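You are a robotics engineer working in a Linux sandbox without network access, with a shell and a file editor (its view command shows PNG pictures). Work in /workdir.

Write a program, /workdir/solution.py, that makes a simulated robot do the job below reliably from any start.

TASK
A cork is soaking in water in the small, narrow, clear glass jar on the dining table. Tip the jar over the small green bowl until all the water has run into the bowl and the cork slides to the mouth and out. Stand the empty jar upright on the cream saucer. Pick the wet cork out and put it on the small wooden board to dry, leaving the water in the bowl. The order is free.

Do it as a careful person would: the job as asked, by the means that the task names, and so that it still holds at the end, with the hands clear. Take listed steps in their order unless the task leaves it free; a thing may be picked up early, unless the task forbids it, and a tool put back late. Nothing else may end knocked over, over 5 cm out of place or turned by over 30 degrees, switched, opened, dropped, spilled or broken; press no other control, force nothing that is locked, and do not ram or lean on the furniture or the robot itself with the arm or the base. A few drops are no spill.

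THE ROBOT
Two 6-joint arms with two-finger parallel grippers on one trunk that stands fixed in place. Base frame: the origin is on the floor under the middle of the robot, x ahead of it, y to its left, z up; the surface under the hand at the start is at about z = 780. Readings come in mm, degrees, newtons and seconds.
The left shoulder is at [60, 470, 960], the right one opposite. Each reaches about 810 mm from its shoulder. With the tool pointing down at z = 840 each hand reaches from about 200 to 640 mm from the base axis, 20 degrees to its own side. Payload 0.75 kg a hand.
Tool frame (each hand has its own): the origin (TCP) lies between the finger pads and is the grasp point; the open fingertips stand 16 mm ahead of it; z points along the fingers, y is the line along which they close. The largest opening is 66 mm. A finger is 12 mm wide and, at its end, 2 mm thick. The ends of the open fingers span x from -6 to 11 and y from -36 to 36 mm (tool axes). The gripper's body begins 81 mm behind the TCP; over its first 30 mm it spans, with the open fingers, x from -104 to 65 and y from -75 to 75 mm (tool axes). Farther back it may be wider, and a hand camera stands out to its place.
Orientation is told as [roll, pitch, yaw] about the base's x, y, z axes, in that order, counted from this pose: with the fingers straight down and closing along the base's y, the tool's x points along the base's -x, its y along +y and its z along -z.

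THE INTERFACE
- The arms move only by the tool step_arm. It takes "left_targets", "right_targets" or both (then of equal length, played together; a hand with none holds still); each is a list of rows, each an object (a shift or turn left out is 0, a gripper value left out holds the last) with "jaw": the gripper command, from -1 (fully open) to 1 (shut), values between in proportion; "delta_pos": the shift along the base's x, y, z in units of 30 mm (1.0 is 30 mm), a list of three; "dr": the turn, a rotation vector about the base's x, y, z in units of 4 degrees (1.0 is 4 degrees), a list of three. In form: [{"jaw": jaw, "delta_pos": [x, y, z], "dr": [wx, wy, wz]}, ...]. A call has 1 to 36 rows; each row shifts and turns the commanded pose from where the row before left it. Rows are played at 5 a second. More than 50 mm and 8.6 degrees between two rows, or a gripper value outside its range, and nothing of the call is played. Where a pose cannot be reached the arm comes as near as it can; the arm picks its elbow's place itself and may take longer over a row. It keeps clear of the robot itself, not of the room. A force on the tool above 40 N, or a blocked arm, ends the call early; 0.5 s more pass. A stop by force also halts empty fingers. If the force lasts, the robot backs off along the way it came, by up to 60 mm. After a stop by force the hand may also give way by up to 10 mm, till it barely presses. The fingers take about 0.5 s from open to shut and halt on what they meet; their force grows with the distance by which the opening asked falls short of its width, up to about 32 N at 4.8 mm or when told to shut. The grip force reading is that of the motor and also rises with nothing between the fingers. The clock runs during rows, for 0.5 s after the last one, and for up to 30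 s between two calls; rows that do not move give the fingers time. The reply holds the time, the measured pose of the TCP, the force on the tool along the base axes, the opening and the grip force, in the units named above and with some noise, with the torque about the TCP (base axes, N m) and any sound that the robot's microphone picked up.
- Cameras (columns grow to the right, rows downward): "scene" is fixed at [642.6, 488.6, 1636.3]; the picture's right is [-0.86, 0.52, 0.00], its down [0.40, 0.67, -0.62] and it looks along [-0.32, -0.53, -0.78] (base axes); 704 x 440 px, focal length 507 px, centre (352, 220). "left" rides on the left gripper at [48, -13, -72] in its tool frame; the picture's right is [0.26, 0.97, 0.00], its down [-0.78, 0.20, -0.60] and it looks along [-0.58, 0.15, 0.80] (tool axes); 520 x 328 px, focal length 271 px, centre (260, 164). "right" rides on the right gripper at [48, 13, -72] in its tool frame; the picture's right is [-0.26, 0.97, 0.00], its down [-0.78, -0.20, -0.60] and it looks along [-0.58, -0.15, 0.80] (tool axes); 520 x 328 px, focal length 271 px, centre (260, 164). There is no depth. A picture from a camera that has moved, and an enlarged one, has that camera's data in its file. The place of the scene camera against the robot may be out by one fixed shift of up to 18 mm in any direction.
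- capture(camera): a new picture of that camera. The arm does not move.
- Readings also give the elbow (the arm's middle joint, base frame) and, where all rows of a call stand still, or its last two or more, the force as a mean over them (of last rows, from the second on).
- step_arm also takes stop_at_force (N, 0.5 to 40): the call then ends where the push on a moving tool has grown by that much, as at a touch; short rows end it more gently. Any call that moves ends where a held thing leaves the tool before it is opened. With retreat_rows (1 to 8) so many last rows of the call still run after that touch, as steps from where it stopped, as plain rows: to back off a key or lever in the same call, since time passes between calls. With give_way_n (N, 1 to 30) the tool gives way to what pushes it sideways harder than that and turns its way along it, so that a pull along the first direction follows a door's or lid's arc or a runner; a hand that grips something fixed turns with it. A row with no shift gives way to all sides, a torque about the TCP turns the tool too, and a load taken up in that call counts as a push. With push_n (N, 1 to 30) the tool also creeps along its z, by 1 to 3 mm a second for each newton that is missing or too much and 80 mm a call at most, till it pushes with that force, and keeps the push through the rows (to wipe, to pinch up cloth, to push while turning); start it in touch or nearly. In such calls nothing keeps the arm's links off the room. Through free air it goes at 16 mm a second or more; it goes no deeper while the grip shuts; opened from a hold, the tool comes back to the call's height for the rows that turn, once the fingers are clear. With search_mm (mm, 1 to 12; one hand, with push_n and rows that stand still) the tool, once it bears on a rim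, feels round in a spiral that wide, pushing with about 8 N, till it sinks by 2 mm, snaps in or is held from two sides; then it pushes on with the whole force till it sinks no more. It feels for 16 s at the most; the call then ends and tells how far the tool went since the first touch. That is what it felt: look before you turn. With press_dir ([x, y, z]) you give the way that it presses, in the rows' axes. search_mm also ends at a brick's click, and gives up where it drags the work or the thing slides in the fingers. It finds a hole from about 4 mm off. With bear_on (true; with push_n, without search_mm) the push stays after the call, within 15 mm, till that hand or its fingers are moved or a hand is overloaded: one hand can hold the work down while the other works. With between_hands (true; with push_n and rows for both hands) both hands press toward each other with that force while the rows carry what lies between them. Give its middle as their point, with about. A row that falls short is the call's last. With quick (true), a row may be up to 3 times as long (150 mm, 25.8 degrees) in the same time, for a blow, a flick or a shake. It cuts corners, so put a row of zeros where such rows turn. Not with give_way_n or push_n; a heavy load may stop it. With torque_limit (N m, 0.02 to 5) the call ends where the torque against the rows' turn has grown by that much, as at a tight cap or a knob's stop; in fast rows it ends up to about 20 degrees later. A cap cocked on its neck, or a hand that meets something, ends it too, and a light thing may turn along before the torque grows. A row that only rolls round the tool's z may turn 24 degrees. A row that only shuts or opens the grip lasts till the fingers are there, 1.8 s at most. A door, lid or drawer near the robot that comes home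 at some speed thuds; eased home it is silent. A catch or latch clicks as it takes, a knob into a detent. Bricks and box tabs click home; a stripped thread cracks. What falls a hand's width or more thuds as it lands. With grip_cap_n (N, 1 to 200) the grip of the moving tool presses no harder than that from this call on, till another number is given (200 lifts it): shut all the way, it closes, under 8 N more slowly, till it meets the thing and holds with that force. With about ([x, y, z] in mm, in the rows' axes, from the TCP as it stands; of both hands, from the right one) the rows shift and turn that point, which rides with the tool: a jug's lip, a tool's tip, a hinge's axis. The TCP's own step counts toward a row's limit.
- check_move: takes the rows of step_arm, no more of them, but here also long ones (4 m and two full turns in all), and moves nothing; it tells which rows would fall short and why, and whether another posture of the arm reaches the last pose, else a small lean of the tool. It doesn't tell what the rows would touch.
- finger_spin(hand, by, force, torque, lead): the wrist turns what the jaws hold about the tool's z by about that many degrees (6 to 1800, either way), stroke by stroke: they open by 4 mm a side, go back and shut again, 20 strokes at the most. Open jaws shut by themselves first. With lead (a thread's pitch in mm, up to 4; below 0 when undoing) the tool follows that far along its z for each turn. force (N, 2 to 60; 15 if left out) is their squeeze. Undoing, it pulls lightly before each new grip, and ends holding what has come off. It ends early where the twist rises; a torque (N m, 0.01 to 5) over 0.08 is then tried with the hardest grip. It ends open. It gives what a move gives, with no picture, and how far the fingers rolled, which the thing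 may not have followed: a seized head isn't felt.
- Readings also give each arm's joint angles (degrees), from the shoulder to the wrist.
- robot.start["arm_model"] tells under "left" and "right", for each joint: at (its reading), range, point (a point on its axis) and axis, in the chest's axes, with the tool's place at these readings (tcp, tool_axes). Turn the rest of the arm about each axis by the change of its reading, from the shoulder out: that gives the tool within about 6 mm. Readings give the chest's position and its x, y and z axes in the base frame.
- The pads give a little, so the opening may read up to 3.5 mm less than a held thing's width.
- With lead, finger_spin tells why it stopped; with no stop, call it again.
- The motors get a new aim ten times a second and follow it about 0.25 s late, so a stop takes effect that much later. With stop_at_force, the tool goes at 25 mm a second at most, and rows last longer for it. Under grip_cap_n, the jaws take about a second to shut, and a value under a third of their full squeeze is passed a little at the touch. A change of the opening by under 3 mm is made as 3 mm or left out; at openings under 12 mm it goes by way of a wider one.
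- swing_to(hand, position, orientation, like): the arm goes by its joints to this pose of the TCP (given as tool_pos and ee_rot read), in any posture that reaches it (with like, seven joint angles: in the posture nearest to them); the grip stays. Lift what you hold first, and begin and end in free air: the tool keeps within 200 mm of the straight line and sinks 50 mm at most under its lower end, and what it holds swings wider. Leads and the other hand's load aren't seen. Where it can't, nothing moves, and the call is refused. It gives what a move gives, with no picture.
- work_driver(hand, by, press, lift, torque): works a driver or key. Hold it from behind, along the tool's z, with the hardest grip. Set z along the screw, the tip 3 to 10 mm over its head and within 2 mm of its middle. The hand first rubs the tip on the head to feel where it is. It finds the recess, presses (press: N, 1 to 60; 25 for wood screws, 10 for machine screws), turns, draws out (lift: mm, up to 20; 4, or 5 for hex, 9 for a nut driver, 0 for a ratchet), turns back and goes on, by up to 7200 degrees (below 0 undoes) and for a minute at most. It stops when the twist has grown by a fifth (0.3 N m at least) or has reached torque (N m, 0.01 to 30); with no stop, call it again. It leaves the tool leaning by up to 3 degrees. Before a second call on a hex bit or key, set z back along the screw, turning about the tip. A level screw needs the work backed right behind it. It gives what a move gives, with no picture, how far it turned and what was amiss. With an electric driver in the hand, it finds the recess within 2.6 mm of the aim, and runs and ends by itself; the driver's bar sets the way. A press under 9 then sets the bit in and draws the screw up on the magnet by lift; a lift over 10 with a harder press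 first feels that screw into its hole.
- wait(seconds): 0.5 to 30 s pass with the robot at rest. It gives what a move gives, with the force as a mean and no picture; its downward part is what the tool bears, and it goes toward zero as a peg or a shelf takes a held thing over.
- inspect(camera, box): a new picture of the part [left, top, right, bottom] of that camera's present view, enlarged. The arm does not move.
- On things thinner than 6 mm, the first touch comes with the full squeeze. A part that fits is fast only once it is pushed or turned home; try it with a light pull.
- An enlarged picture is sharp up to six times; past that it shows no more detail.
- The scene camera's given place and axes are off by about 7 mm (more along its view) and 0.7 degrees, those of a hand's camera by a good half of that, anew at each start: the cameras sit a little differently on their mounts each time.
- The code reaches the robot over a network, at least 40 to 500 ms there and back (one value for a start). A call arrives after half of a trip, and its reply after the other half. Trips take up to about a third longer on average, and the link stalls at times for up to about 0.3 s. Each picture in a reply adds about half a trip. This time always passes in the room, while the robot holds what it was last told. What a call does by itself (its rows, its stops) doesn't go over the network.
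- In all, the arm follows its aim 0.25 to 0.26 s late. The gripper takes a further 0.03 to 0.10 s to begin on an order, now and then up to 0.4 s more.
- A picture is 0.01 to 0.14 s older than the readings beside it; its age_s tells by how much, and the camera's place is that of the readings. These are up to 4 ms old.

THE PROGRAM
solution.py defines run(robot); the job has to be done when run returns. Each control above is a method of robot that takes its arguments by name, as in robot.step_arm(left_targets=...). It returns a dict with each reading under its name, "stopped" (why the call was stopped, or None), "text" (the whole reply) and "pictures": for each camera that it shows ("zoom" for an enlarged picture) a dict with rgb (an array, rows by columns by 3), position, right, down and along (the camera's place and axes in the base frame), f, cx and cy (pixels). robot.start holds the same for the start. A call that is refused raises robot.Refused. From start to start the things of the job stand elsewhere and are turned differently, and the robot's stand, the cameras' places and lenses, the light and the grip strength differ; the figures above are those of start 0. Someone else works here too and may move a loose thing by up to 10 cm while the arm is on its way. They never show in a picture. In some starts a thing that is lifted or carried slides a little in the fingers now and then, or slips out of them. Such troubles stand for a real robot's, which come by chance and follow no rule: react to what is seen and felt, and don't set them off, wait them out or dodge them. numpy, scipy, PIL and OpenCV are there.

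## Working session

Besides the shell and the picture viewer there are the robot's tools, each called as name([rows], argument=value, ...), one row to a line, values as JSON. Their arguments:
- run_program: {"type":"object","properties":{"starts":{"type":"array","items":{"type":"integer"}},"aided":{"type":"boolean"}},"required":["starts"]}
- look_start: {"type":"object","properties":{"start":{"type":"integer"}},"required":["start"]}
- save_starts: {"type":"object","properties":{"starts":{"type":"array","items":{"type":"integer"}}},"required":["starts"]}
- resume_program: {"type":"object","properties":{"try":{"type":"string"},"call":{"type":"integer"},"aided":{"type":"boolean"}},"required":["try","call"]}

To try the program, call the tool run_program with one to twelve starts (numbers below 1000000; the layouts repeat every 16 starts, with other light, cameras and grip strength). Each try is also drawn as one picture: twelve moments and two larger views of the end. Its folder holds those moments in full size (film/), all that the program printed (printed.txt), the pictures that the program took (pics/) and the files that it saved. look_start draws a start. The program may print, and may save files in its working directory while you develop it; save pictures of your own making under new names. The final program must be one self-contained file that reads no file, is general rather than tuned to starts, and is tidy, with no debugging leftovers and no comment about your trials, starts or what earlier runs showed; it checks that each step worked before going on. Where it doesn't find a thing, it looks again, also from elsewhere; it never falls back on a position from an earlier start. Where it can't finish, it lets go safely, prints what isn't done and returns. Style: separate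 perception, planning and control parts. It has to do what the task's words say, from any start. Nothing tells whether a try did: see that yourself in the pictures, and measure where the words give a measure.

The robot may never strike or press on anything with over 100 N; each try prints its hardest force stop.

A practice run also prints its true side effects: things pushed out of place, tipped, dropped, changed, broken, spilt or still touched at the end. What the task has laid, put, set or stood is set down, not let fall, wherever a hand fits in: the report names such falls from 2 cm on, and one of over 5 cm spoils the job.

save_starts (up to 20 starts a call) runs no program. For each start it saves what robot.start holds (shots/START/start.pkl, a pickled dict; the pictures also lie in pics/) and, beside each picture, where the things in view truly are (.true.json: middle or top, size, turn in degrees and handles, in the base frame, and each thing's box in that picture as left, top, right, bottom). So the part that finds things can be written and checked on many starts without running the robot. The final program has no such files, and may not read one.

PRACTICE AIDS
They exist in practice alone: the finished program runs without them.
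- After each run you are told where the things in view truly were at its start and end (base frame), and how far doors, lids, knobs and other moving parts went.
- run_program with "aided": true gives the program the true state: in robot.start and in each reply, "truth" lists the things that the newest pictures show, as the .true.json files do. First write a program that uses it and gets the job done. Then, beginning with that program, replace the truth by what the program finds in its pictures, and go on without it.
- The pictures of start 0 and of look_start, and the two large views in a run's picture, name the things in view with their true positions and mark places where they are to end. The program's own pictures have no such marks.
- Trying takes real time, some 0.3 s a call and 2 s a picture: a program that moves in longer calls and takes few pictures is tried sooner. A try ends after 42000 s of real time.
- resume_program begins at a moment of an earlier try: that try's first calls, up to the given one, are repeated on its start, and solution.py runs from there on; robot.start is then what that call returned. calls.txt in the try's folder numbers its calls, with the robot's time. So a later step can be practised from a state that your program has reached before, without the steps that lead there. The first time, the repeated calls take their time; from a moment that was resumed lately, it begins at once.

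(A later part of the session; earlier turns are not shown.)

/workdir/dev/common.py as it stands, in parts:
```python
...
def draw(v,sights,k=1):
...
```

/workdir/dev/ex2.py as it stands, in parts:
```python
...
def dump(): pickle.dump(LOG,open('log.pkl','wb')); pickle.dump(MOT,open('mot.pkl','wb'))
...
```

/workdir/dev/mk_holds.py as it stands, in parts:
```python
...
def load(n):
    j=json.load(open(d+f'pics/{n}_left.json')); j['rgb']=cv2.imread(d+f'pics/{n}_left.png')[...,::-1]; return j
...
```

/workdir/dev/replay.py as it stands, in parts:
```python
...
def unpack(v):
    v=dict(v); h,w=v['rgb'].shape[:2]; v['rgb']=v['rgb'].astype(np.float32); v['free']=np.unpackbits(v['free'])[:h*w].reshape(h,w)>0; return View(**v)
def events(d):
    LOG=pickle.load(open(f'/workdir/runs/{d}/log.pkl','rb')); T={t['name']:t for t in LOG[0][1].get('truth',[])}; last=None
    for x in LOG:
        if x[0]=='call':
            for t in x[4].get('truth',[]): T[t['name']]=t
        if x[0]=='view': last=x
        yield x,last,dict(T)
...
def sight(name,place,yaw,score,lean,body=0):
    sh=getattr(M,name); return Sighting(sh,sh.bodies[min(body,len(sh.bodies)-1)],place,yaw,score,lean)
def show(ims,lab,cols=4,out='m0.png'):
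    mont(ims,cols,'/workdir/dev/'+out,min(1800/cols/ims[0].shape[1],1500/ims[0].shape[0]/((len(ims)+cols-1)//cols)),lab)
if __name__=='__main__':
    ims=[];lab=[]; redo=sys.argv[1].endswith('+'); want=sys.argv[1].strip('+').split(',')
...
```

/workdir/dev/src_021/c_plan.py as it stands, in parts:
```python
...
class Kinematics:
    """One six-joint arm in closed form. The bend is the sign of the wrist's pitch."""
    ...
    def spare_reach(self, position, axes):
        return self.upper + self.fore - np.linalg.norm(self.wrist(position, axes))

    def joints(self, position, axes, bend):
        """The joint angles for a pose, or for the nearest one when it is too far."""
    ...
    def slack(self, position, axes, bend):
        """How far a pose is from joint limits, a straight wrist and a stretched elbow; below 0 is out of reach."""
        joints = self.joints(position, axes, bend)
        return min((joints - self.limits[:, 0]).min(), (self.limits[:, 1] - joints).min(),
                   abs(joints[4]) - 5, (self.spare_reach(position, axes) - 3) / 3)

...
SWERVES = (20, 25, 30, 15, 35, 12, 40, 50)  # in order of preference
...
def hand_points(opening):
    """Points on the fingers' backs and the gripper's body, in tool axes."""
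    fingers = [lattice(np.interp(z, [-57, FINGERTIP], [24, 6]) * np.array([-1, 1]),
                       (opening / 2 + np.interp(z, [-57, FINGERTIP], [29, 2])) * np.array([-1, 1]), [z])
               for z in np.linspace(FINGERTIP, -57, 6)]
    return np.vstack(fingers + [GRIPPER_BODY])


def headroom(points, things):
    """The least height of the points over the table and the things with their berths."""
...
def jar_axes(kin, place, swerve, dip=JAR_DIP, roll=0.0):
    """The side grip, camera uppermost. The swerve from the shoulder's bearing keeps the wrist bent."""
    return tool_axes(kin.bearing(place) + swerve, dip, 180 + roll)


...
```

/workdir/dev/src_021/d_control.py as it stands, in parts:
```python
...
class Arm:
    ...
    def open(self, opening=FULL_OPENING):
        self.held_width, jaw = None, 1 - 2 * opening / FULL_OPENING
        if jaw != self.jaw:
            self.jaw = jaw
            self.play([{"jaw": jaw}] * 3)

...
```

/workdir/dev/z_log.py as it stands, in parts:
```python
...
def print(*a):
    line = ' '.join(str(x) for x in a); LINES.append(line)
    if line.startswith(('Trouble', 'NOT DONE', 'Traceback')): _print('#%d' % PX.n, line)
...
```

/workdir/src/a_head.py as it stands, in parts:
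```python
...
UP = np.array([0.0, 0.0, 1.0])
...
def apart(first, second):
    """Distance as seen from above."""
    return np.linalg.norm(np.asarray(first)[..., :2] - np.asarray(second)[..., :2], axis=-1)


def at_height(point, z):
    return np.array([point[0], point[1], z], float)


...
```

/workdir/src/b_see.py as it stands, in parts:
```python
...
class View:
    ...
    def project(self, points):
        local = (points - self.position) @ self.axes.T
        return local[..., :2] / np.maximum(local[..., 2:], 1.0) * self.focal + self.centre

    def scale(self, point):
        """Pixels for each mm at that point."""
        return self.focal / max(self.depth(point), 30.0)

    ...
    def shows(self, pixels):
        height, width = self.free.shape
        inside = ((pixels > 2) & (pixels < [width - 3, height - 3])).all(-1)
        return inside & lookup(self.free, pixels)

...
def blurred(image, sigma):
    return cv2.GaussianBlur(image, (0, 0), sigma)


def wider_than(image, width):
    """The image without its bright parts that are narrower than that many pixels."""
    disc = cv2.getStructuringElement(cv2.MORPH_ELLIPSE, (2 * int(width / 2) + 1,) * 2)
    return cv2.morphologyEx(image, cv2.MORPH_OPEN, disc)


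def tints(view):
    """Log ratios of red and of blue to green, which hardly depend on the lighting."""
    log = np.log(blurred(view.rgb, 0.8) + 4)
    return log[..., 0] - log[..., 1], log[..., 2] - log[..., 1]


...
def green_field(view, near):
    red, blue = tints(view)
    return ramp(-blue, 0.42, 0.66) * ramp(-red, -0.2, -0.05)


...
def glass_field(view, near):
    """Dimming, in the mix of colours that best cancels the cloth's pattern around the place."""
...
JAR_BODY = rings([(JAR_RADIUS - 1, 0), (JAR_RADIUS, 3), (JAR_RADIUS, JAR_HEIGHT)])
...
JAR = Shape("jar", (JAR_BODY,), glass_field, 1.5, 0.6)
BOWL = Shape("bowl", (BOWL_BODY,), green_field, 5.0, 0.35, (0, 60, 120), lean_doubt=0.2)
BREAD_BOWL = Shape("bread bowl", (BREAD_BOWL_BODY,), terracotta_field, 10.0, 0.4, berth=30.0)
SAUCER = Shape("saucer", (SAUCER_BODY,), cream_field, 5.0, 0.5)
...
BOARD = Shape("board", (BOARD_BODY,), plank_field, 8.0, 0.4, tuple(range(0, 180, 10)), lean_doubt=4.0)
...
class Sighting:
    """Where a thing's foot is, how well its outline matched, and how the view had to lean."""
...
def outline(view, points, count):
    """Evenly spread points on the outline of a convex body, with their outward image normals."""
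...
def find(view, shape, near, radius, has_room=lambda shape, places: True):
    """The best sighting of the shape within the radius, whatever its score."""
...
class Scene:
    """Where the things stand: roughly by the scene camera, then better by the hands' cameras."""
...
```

View /workdir/dev/m0.png

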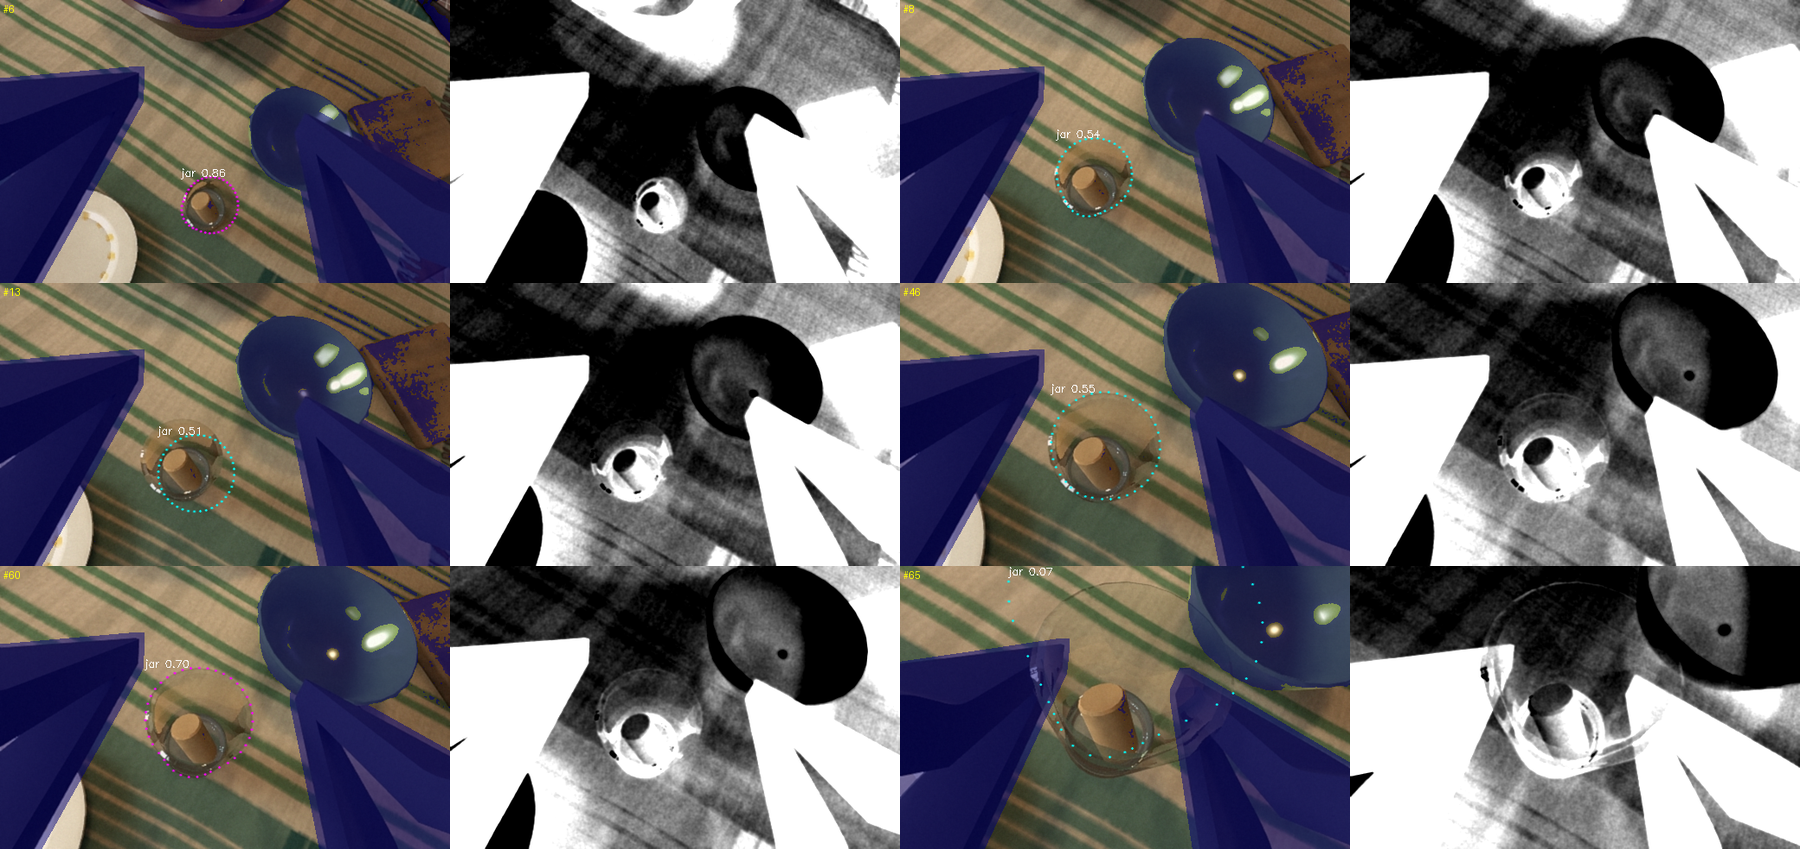

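```bash
cd /workdir/dev && ls ../runs | cut -c1-3 | uniq -c | tr '\n' ' ' && cat > mk_jars.py <<'E'
from replay import *
OUT=[]
for d in sorted(os.listdir('../runs')):
    if int(d[:3])<10 or not os.path.exists(f'../runs/{d}/log.pkl'): continue
    got=set(); seq=[]
    for x,last,T in events(d):
        if x[0]=='find' and x[2] in('JAR','JAR_ON_SAUCER') and x[3] is None and x[1] not in got and not last[6]:
            got.add(x[1]); J=T.get('glass jar')
            OUT.append(dict(d=d,n=x[1],name=x[2],view=last[3],pose=last[4],near=x[4][0],radius=x[4][1],res=x[5],true=J))
pickle.dump(OUT,open('/tmp/jars.pkl','wb')); print(len(OUT))
import itertools
for d,g in itertools.groupby(OUT,key=lambda o:o['d']):
    print(d,' '.join(('s' if o['name']!='JAR' else '')+'%.2f'%o['res'][2] for o in g))
E
python mk_jars.py; nproc; free -g | head -2
```

```text
      1 002       1 003       3 004      12 005       1 006       1 007      12 010      12 011      12 015       8 016       8 017      12 018       1 019      12 020      12 021      12 027       2 028       6 029 491
010_start17 0.96 0.95 0.93 s0.52
010_start18 0.98 0.79 0.87 s0.49
010_start19 0.98 0.97 0.85 s0.33 s0.64 s0.52 s0.50 s0.67
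010_start20 0.98 0.88 0.89 s0.52
010_start22 0.89 0.81 0.82 s0.26 s0.84 s0.62 s0.39 s0.28 s0.87 s0.56 s0.30 s0.54 s0.50 s0.39 s0.38
010_start23 0.99 0.85 0.83 s0.54
010_start24 0.55 0.48 0.89 0.74 0.75 s0.46 s0.69 s0.60 s0.67 s0.42 s0.69 s0.36 s0.34 s0.61 s0.64 s0.65 s0.43 s0.56 s0.62 s0.69 s0.74
010_start25 0.72 0.73 0.62 s0.56
010_start26 0.89 0.82 0.79 s0.61
010_start28 0.94 0.89 0.79 s0.46
010_start29 0.94 0.90 0.85 s0.51
010_start30 0.85 0.87 0.78 s0.38
011_start200 0.97 0.91 0.83 s0.93
011_start201 0.97 0.89 0.89 s0.94
011_start202 0.96 0.81 0.71 s0.91
011_start203 0.95 0.93 0.79 s0.76
011_start204 0.99 0.91 0.84 s0.93
011_start205 0.86 0.93 0.86 s0.93
011_start206 0.99 0.99 0.85 s0.91
011_start207 0.98 0.96 0.90 s0.84
011_start208 0.97 0.81 0.70 s0.86
011_start209 0.85 0.83 0.82 s0.92
011_start210 0.90 0.85 0.85 s0.90
011_start211 0.96 0.90 0.71 s0.69
015_start201 1.00 0.91 0.87 s0.95
015_start207 0.96 0.98 0.91 s0.65
015_start400 0.89 0.91 0.54 0.97 0.91 0.62 s0.85
015_start401 0.90 0.86 0.89 s0.88
015_start402 1.00 0.80 0.89 s0.96
015_start403 0.86 0.83 0.74 s0.89
015_start404 0.92 0.77 0.74 s0.92
015_start405 0.72 0.78 0.75 s0.73
015_start406 0.91 0.83 0.87 s0.95
015_start408 0.97 0.95 0.72 s0.79
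015_start409 0.96 0.82 0.79 s1.00
015_start411 0.97 0.69 0.58 0.84 0.72 0.50 0.90 0.75 0.78 s0.87
016_start416 0.91 0.74 0.68 s0.81
016_start418 0.97 0.92 0.87 s0.94
016_start421 0.84 0.87 0.83 s0.94
016_start423 0.99 0.88 0.73 s0.82
016_start424 0.63 0.79 0.63 s0.91
016_start425 0.97 0.85 0.84 0.93 0.89 0.83 s0.92
016_start427 0.98 0.82 0.81 s0.89
016_start428 0.99 0.92 0.88 s0.92
017_start416 0.92 0.82 0.74 0.98 0.84 0.65 s0.60
017_start423 1.00 0.86 0.78 0.96 0.96 0.76 s0.69
017_start430 0.95 0.93 0.80 s0.63
017_start431 0.91 0.83 0.76 s0.93
017_start432 0.96 0.92 0.83 s0.97
017_start434 0.83 0.79 0.83 s0.96
017_start435 0.99 0.93 0.82 0.48 0.89 0.82 0.84 s0.89
017_start438 1.00 0.95 0.91 1.00 0.96 0.92 s0.80
018_start433 0.86 0.91 0.88 s0.91
018_start436 1.00 0.84 0.87 s0.93
018_start437 0.87 0.86 0.84 s0.81
018_start439 0.99 0.90 0.82 0.87 0.84 0.85 s0.94
018_start440 0.99 0.78 0.84 0.94 0.87 0.84 s0.97
018_start441 0.92 0.81 0.68 s0.95
018_start442 0.94 0.89 0.78 0.98 0.86 0.87 s0.92
018_start443 0.96 0.84 0.82 0.97 0.87 0.82 s0.92
018_start444 0.99 0.93 0.62 s0.88
018_start445 0.96 0.95 0.90 0.86 0.89 0.73 s0.92
018_start446 0.96 0.82 0.65 s0.94
018_start447 0.89 0.98 0.73 s0.94
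020_start448 0.82 0.80 0.78 s0.90
020_start450 0.97 0.85 0.90 0.90 0.91 0.73 0.96 0.81 0.91 s0.99
020_start451 0.92 0.88 0.78 s0.95
020_start454 0.99 0.81 0.85 s0.87
020_start456 0.58 0.42 0.96 0.81 0.75 s0.90
020_start457 0.98 0.80 0.77 s0.89
020_start459 0.97 0.91 0.60 s0.88
020_start460 0.93 0.88 0.82 s0.89
020_start472 0.83 0.75 0.84 s0.94
020_start473 0.82 0.93 0.83 s0.91
020_start475 0.85 0.85 0.70 s0.94
020_start476 0.92 0.82 0.71 s0.94
028_start1020 1.00 0.90 0.74 s0.76
028_start1028 0.95 0.93 0.89 0.87 0.86 0.83 s0.94
029_start480 0.96 0.90 0.90 0.94 0.85 0.85 s0.91 s0.53 s0.55 s0.75 s0.77 s0.69 s0.79 s0.71 s0.78
029_start481 0.77 0.76 0.77 s0.82 s0.73 s0.77 s0.79 s0.81
029_start482 0.92 0.90 0.78 s0.87 s0.83 s0.81 s0.82 s0.76 s0.84 s0.87 s0.88 s0.86
029_start485 0.96 0.88 0.74 s0.61 s0.31 s0.46 s0.25 s0.24 s0.50 s0.24 s0.27 s0.47 s0.30 s0.30 s0.51 s0.39
029_start488 1.00 0.87 0.80 s0.85 s0.68 s0.77 s0.79 s0.78 s0.75 s0.74 s0.71 s0.75
029_start492 0.86 0.54 0.73 0.51 0.71 0.43 0.74 0.51 0.94 0.53 0.71 0.43 0.63 0.50 0.60 0.60 0.55 0.86 0.54 0.66 0.62 0.70 0.74 0.63 0.79 0.66 0.76 0.54 0.65 0.62 0.56 0.69 0.62
2
               total        used        free      shared  buff/cache   available
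Mem:               3           0           0           0           2           3
```

```bash
cd /workdir/dev && cat > t_far492.py <<'E'
from replay import *
LOG=pickle.load(open('../runs/029_start492/log.pkl','rb')); st=LOG[0][1]; kin=Kinematics(st,'left')
sc=Scene.__new__(Scene); sc.things={sh:Sighting(sh,sh.bodies[0],np.array(p,float)) for sh,p in ((BOWL,[521,-135,781]),(SAUCER,[465,185,781]),(BOARD,[463,-336,781]),(BREAD_BOWL,[806,-80,781]))}
foot=np.array([566,-20,784.]); print(kin.shoulder,apart(foot,kin.shoulder),kin.upper,kin.fore,kin.hand)
for sw in sorted(SWERVES):
    axes=jar_axes(kin,foot,sw); p=foot+65*UP
    print(sw,'slack',[round(kin.slack(p+l*UP,axes,-1),1) for l in (0,60,100)],'spare',[round(kin.spare_reach(p+l*UP,axes),1) for l in (0,60,100)],'head',round(headroom(hand_points(66)@axes.T+p,sc),1),kin.joints(p,axes,-1))
E
python t_far492.py
```

```text
[ 60. 470. 960.] 704.3692213605021 305.8594611909201 300.01049981625647 199.71264356569915
12 slack [np.float64(11.3), np.float64(16.4), np.float64(15.9)] spare [np.float64(60.4), np.float64(56.8), np.float64(50.7)] head -3.8 [ 47.7  52.8  62.9 128.4 -16.3  59.5]
15 slack [np.float64(14.4), np.float64(17.1), np.float64(15.1)] spare [np.float64(57.9), np.float64(54.2), np.float64(48.2)] head -3.1 [ 48.5  53.4  61.7 125.  -19.4  64.8]
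20 slack [np.float64(15.4), np.float64(15.3), np.float64(13.3)] spare [np.float64(52.4), np.float64(48.8), np.float64(42.8)] head -1.2 [ 49.9  54.6  59.2 122.4 -25.   70.5]
25 slack [np.float64(13.7), np.float64(13.0), np.float64(11.0)] spare [np.float64(45.5), np.float64(41.9), np.float64(36.0)] head -0.7 [ 51.2  56.3  55.9 121.7 -30.8  74.1]
30 slack [np.float64(11.4), np.float64(10.2), np.float64(8.3)] spare [np.float64(37.3), np.float64(33.7), np.float64(27.9)] head -0.7 [ 52.4  58.4  51.6 122.1 -36.8  76.3]
35 slack [np.float64(8.3), np.float64(7.1), np.float64(5.2)] spare [np.float64(27.8), np.float64(24.4), np.float64(18.6)] head -0.7 [ 53.4  61.2  46.1 123.2 -43.1  77.4]
40 slack [np.float64(4.8), np.float64(3.6), np.float64(1.8)] spare [np.float64(17.3), np.float64(13.9), np.float64(8.3)] head -0.7 [ 54.4  64.8  38.7 124.6 -50.   77.6]
50 slack [np.float64(-8.4), np.float64(-4.2), np.float64(-6.0)] spare [np.float64(-6.3), np.float64(-9.6), np.float64(-15.0)] head 0.4 [ 55.9  78.4  11.2 128.6 -67.4  72.6]
```

```bash
cd /workdir/dev && cat > t_faint.py <<'E'
from replay import *
D=pickle.load(open('/tmp/jars.pkl','rb'))
pick=[o for o in D if o['res'][2]<0.63 and o['name']=='JAR' and o['d'][:3]>'010' and (o['d']!='029_start492' or o['n'] in (8,46))]+[o for o in D if o['d']=='029_start485' and o['name']!='JAR'][:4]
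ims=[];lab=[]
for o in pick[:18]:
    v=unpack(o['view']); s=sight(o['name'],*o['res']); tp=np.array(o['true']['centre'],float)
    c=v.project(tp); R=int(55*v.scale(tp))+8
    vv=replace(v, free=v.free & (tints(v)[0] < 0.4) & (green_field(v, o['near']) < 0.5))
    f=glass_field(vv,o['near']); 
    def crop(im): return cv2.resize(cv2.getRectSubPix(im,(2*R,2*R),tuple(c)),(300,300),interpolation=cv2.INTER_CUBIC)
    m=np.median(crop(f.astype(np.float32))); g=np.clip(100+(f-m)*50,0,255).astype(np.uint8)
    ims+=[crop(draw(v,[s])),crop(np.dstack([g]*3))]; lab+=[f"{o['d'][4:]} #{o['n']}",'%.2f'%o['res'][2]]
show(ims,lab,6)
E
python t_faint.py
```

```text
(no output)
```

View /workdir/dev/m0.png

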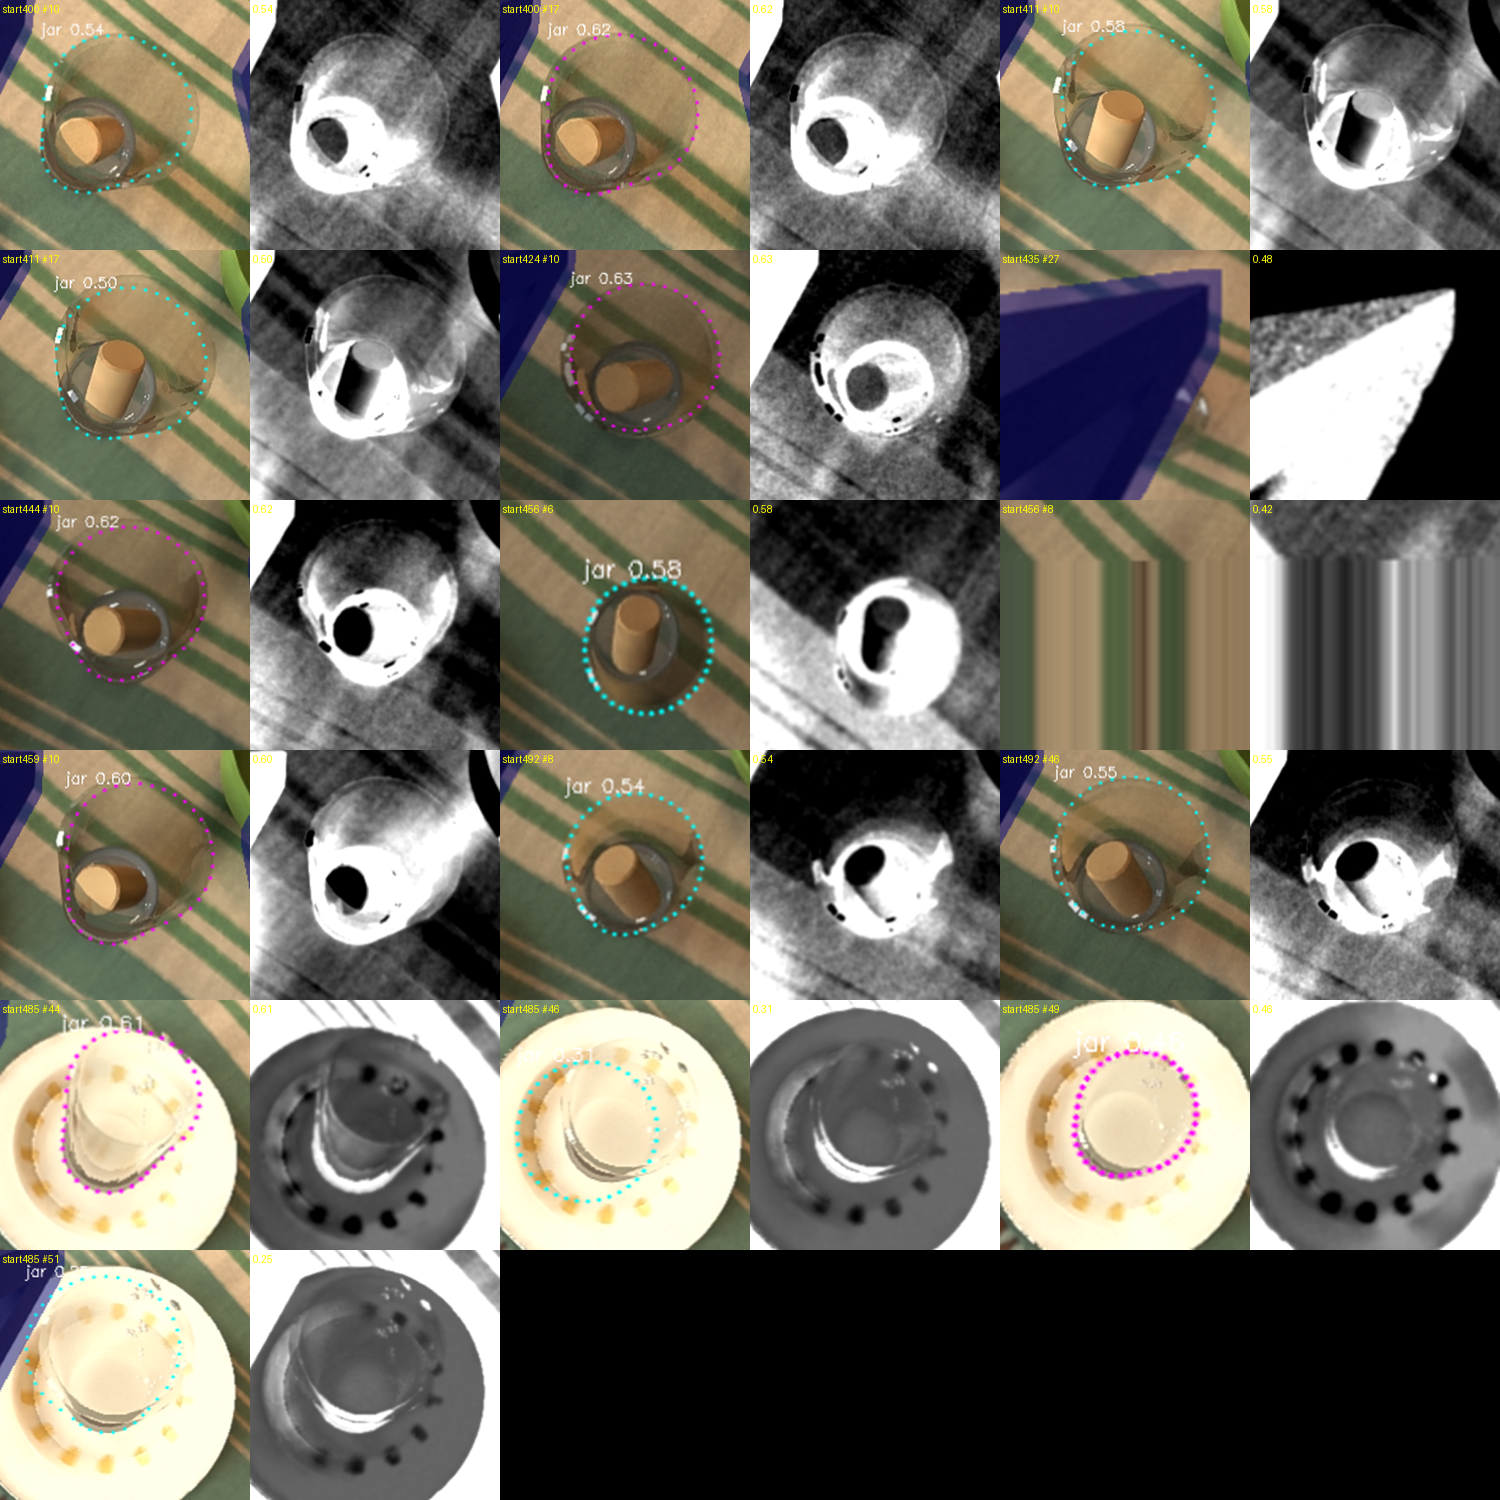

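```bash
cd /workdir/dev && cat > t_glass.py <<'E'
from replay import *
import multiprocessing as mp
cv2.setNumThreads(1)
D=[o for o in pickle.load(open('/tmp/jars.pkl','rb')) if o['name']=='JAR']
D=[o for i,o in enumerate(D) if o['res'][2]<0.8 or i%3==0]
base=M.glass_field
def variant(scale,glints,margin=1.5):
    def f(view,near): return base(view,near)*0.1/scale
    def mask(v,near):
        free=v.free & (tints(v)[0] < 0.4) & (green_field(v, near) < 0.5)
        if glints:
            b=np.log(blurred(v.rgb[...,2],.7)+10); g=(b-wider_than(b,9)>glints)&(tints(v)[1]>-0.15)
            free&=cv2.dilate(g.astype(np.uint8),np.ones((5,5),np.uint8))==0
        return replace(v,free=free)
    return replace(JAR,field=f,margin=margin),mask
V={'base':variant(.1,0),'s.06':variant(.06,0),'s.04':variant(.04,0),'g':variant(.1,.2),'s.06g':variant(.06,.2),'s.06g m1':variant(.06,.2,1.0),'s.04g':variant(.04,.2)}
def one(a):
    k,i=a; o=D[i]; sh,mask=V[k]; v=mask(unpack(o['view']),o['near']); tp=at_height(o['true']['centre'],781)
    vis=v.shows(v.project(outline(v,JAR_BODY+tp,48)[0])).mean()
    s=find(v,sh,o['near'],130); f=find(v,sh,o['near'],130,lambda sh,p:apart(p,tp)>60); 
    return s.score,f.score if apart(f.place,tp)>40 else 0,*(s.place-tp),vis
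if __name__=='__main__':
    R={}
    print(len(D))
    with mp.Pool(2) as P:
        for k in sys.argv[1:] or V:
            r=R[k]=np.array(P.map(one,[(k,i) for i in range(len(D))])); ok=r[:,5]>.6; r=r[ok]; e=np.linalg.norm(r[:,2:4],axis=1)
            with np.printoptions(precision=2): print(k,ok.sum(),'true pct0/2/10/50',np.percentile(r[:,0],[0,2,10,50]),'false 50/90/98/100',np.percentile(r[:,1],[50,90,98,100]),'err 50/90/100',np.percentile(e,[50,90,100]),'false>true',(r[:,1]>r[:,0]).sum(),flush=True)
    pickle.dump(R,open('/tmp/glassR.pkl','wb'))
E
time python t_glass.py
```

```text
189
base 186 true pct0/2/10/50 [0.41 0.51 0.61 0.79] false 50/90/98/100 [0.36 0.52 0.63 0.68] err 50/90/100 [ 6.85 14.41 28.51] false>true 2
s.06 186 true pct0/2/10/50 [0.45 0.55 0.67 0.85] false 50/90/98/100 [0.47 0.64 0.71 0.75] err 50/90/100 [ 7.86 14.15 90.48] false>true 3
s.04 186 true pct0/2/10/50 [0.43 0.57 0.7  0.87] false 50/90/98/100 [0.53 0.7  0.76 0.81] err 50/90/100 [ 7.38 13.7  91.11] false>true 2
g 185 true pct0/2/10/50 [0.5  0.6  0.69 0.9 ] false 50/90/98/100 [0.37 0.52 0.62 0.69] err 50/90/100 [ 6.62 13.28 28.42] false>true 0
s.06g 185 true pct0/2/10/50 [0.4  0.68 0.75 0.94] false 50/90/98/100 [0.48 0.64 0.69 0.75] err 50/90/100 [ 6.13 13.27 34.27] false>true 0
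s.06g m1 185 true pct0/2/10/50 [0.44 0.63 0.7  0.93] false 50/90/98/100 [0.46 0.63 0.69 0.76] err 50/90/100 [  6.6   13.75 114.88] false>true 0
s.04g 185 true pct0/2/10/50 [0.45 0.57 0.78 0.94] false 50/90/98/100 [0.55 0.71 0.75 0.84] err 50/90/100 [ 6.72 13.59 86.99] false>true 2
real	7m21.796s
user	13m56.081s
sys	0m10.959s
```

```bash
cd /workdir/dev && grep -h -E "^(REC|SET)" ../runs/029_start48[0128]/log.txt | cut -c1-170 | grep -v -E "REC (side|saucer)" ; cat > t_piv.py <<'E'
from replay import *
D=[(d,)+r for d in ('029_start480','029_start481','029_start482','029_start485','029_start488') for r in pickle.load(open(f'../runs/{d}/data.pkl','rb'))]
if __name__=='__main__':
    ims=[];lab=[]
    for d,kind,delta,h,v,lp,cp,J in D:
        if kind==sys.argv[1]: ims.append(draw(unpack(v),[])); lab.append(f'{d[4:]} d{delta} h{h:.0f} tilt{J["tilt"]}')
    show(ims[:16],lab[:16],4)
E
python t_piv.py side
```

```text
REC own 0 65 4
REC own 28 65.54574195656103 30
SET {'name': 'glass jar', 'centre': [474.0, 237.0, 833.0], 'size': [52.0, 52.0, 95.0], 'yaw': -76.0, 'tilt': 0, 'foot_top_z': [786.0, 881.0]}
REC own 40 74.65566509854301 37
SET {'name': 'glass jar', 'centre': [471.0, 237.0, 833.0], 'size': [52.0, 52.0, 95.0], 'yaw': -74.0, 'tilt': 0, 'foot_top_z': [786.0, 881.0]}
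REC own -10 80.90276483315276 10
SET {'name': 'glass jar', 'centre': [474.0, 235.0, 833.0], 'size': [52.0, 52.0, 95.0], 'yaw': -74.0, 'tilt': 0, 'foot_top_z': [786.0, 881.0]}
REC own 15 74.85666649666831 14
SET {'name': 'glass jar', 'centre': [468.0, 235.0, 833.0], 'size': [52.0, 52.0, 95.0], 'yaw': -76.0, 'tilt': 0, 'foot_top_z': [786.0, 881.0]}
REC own 0 65 1
REC own -10 81.46896576256066 11
SET {'name': 'glass jar', 'centre': [419.0, 278.0, 833.0], 'size': [52.0, 52.0, 95.0], 'yaw': -76.0, 'tilt': 0, 'foot_top_z': [786.0, 881.0]}
REC own 0 65 1
REC own 15 73.46847615820386 16
SET {'name': 'glass jar', 'centre': [467.0, 282.0, 833.0], 'size': [52.0, 52.0, 95.0], 'yaw': -74.0, 'tilt': 0, 'foot_top_z': [786.0, 881.0]}
REC own -10 83.02016904144236 10
SET {'name': 'glass jar', 'centre': [472.0, 281.0, 833.0], 'size': [52.0, 52.0, 95.0], 'yaw': -74.0, 'tilt': 0, 'foot_top_z': [786.0, 881.0]}
REC own 40 66.99339866107765 41
SET {'name': 'glass jar', 'centre': [472.0, 278.0, 833.0], 'size': [52.0, 52.0, 95.0], 'yaw': -72.0, 'tilt': 0, 'foot_top_z': [786.0, 881.0]}
REC own 28 72.53853546726317 29
SET {'name': 'glass jar', 'centre': [470.0, 282.0, 833.0], 'size': [52.0, 52.0, 95.0], 'yaw': -72.0, 'tilt': 0, 'foot_top_z': [786.0, 881.0]}
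REC own 0 65 1
REC own 40 84.46559989807798 40
SET {'name': 'glass jar', 'centre': [470.0, 227.0, 833.0], 'size': [52.0, 52.0, 95.0], 'yaw': -79.0, 'tilt': 0, 'foot_top_z': [786.0, 881.0]}
REC own 28 74.23716359081457 28
SET {'name': 'glass jar', 'centre': [470.0, 228.0, 833.0], 'size': [52.0, 52.0, 95.0], 'yaw': -79.0, 'tilt': 0, 'foot_top_z': [786.0, 881.0]}
REC own -10 82.42665005438612 10
SET {'name': 'glass jar', 'centre': [469.0, 232.0, 833.0], 'size': [52.0, 52.0, 95.0], 'yaw': -78.0, 'tilt': 0, 'foot_top_z': [786.0, 881.0]}
REC own 15 79.42521297388964 15
SET {'name': 'glass jar', 'centre': [469.0, 230.0, 833.0], 'size': [52.0, 52.0, 95.0], 'yaw': -78.0, 'tilt': 0, 'foot_top_z': [786.0, 881.0]}
```

View /workdir/dev/m0.png

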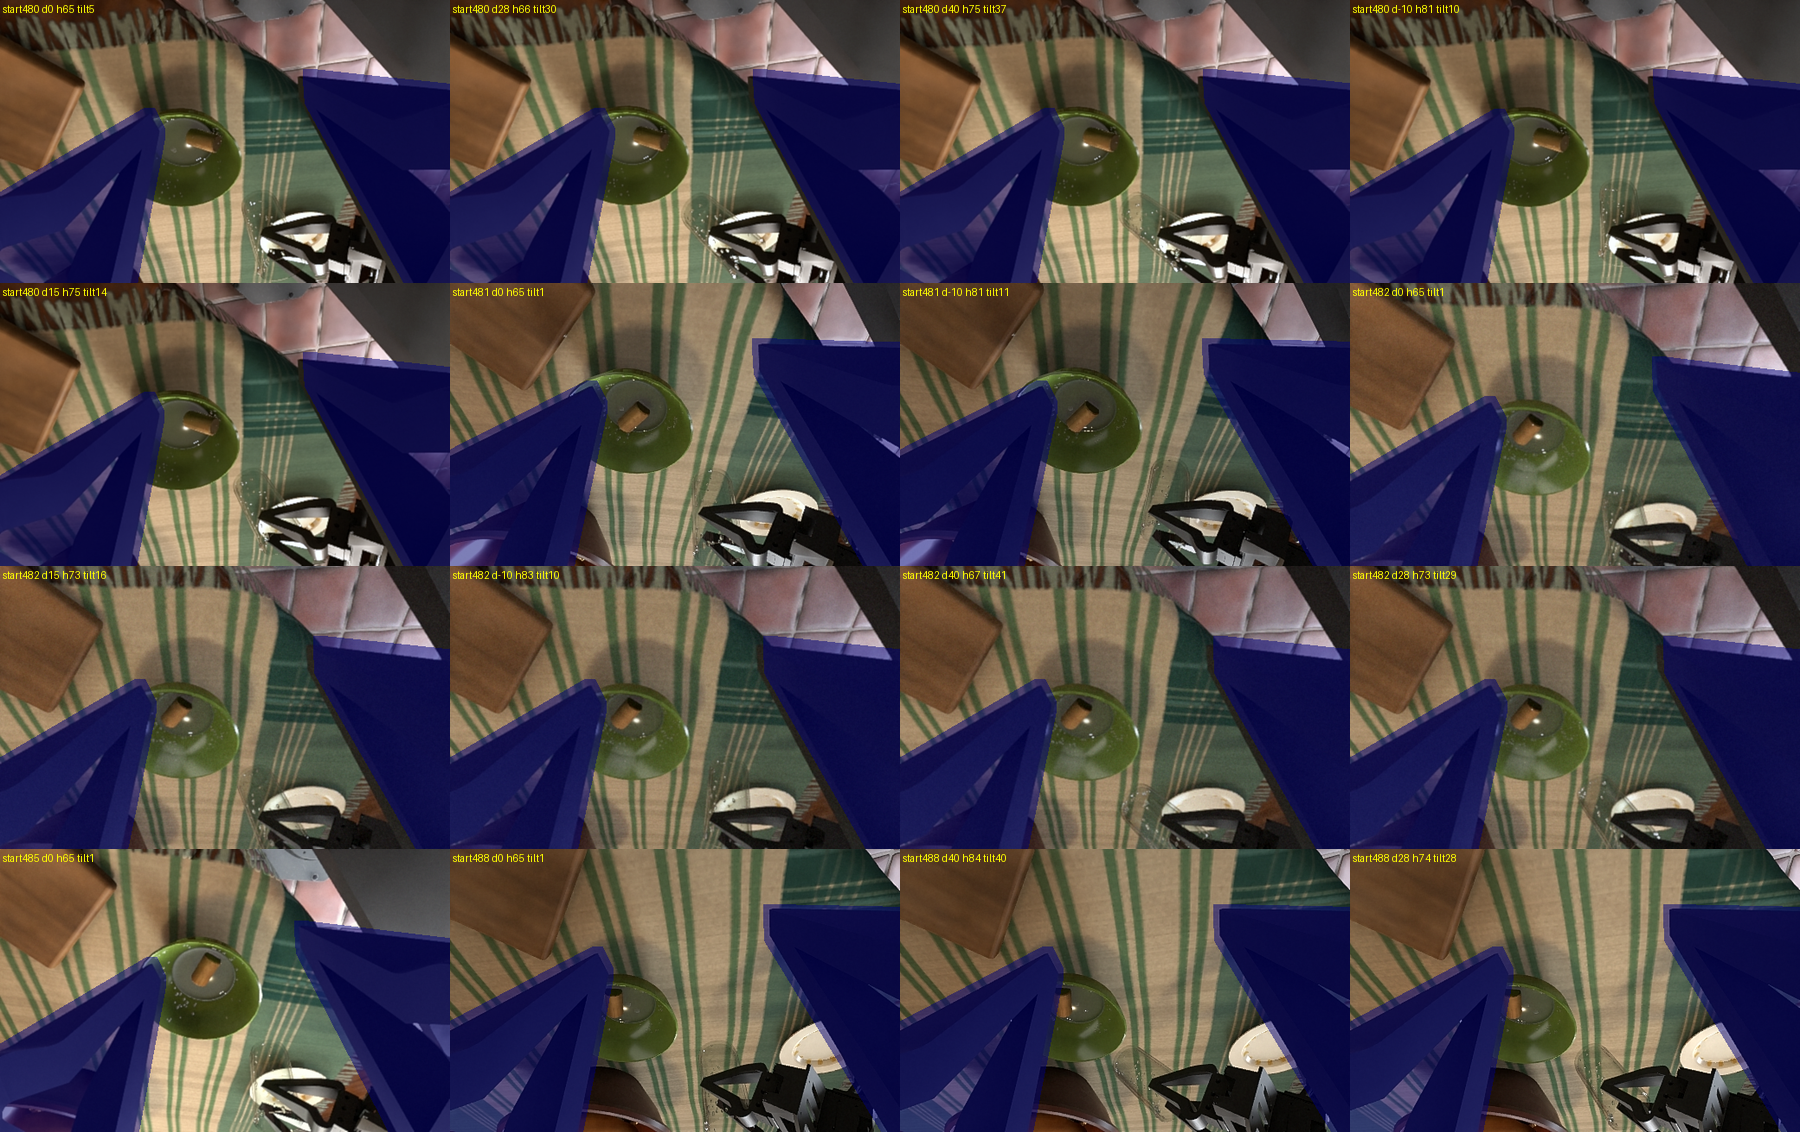

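```bash
cd /workdir/dev && python t_piv.py saucer && cp m0.png m1.png && python t_piv.py own
```

```text
(no output)
```

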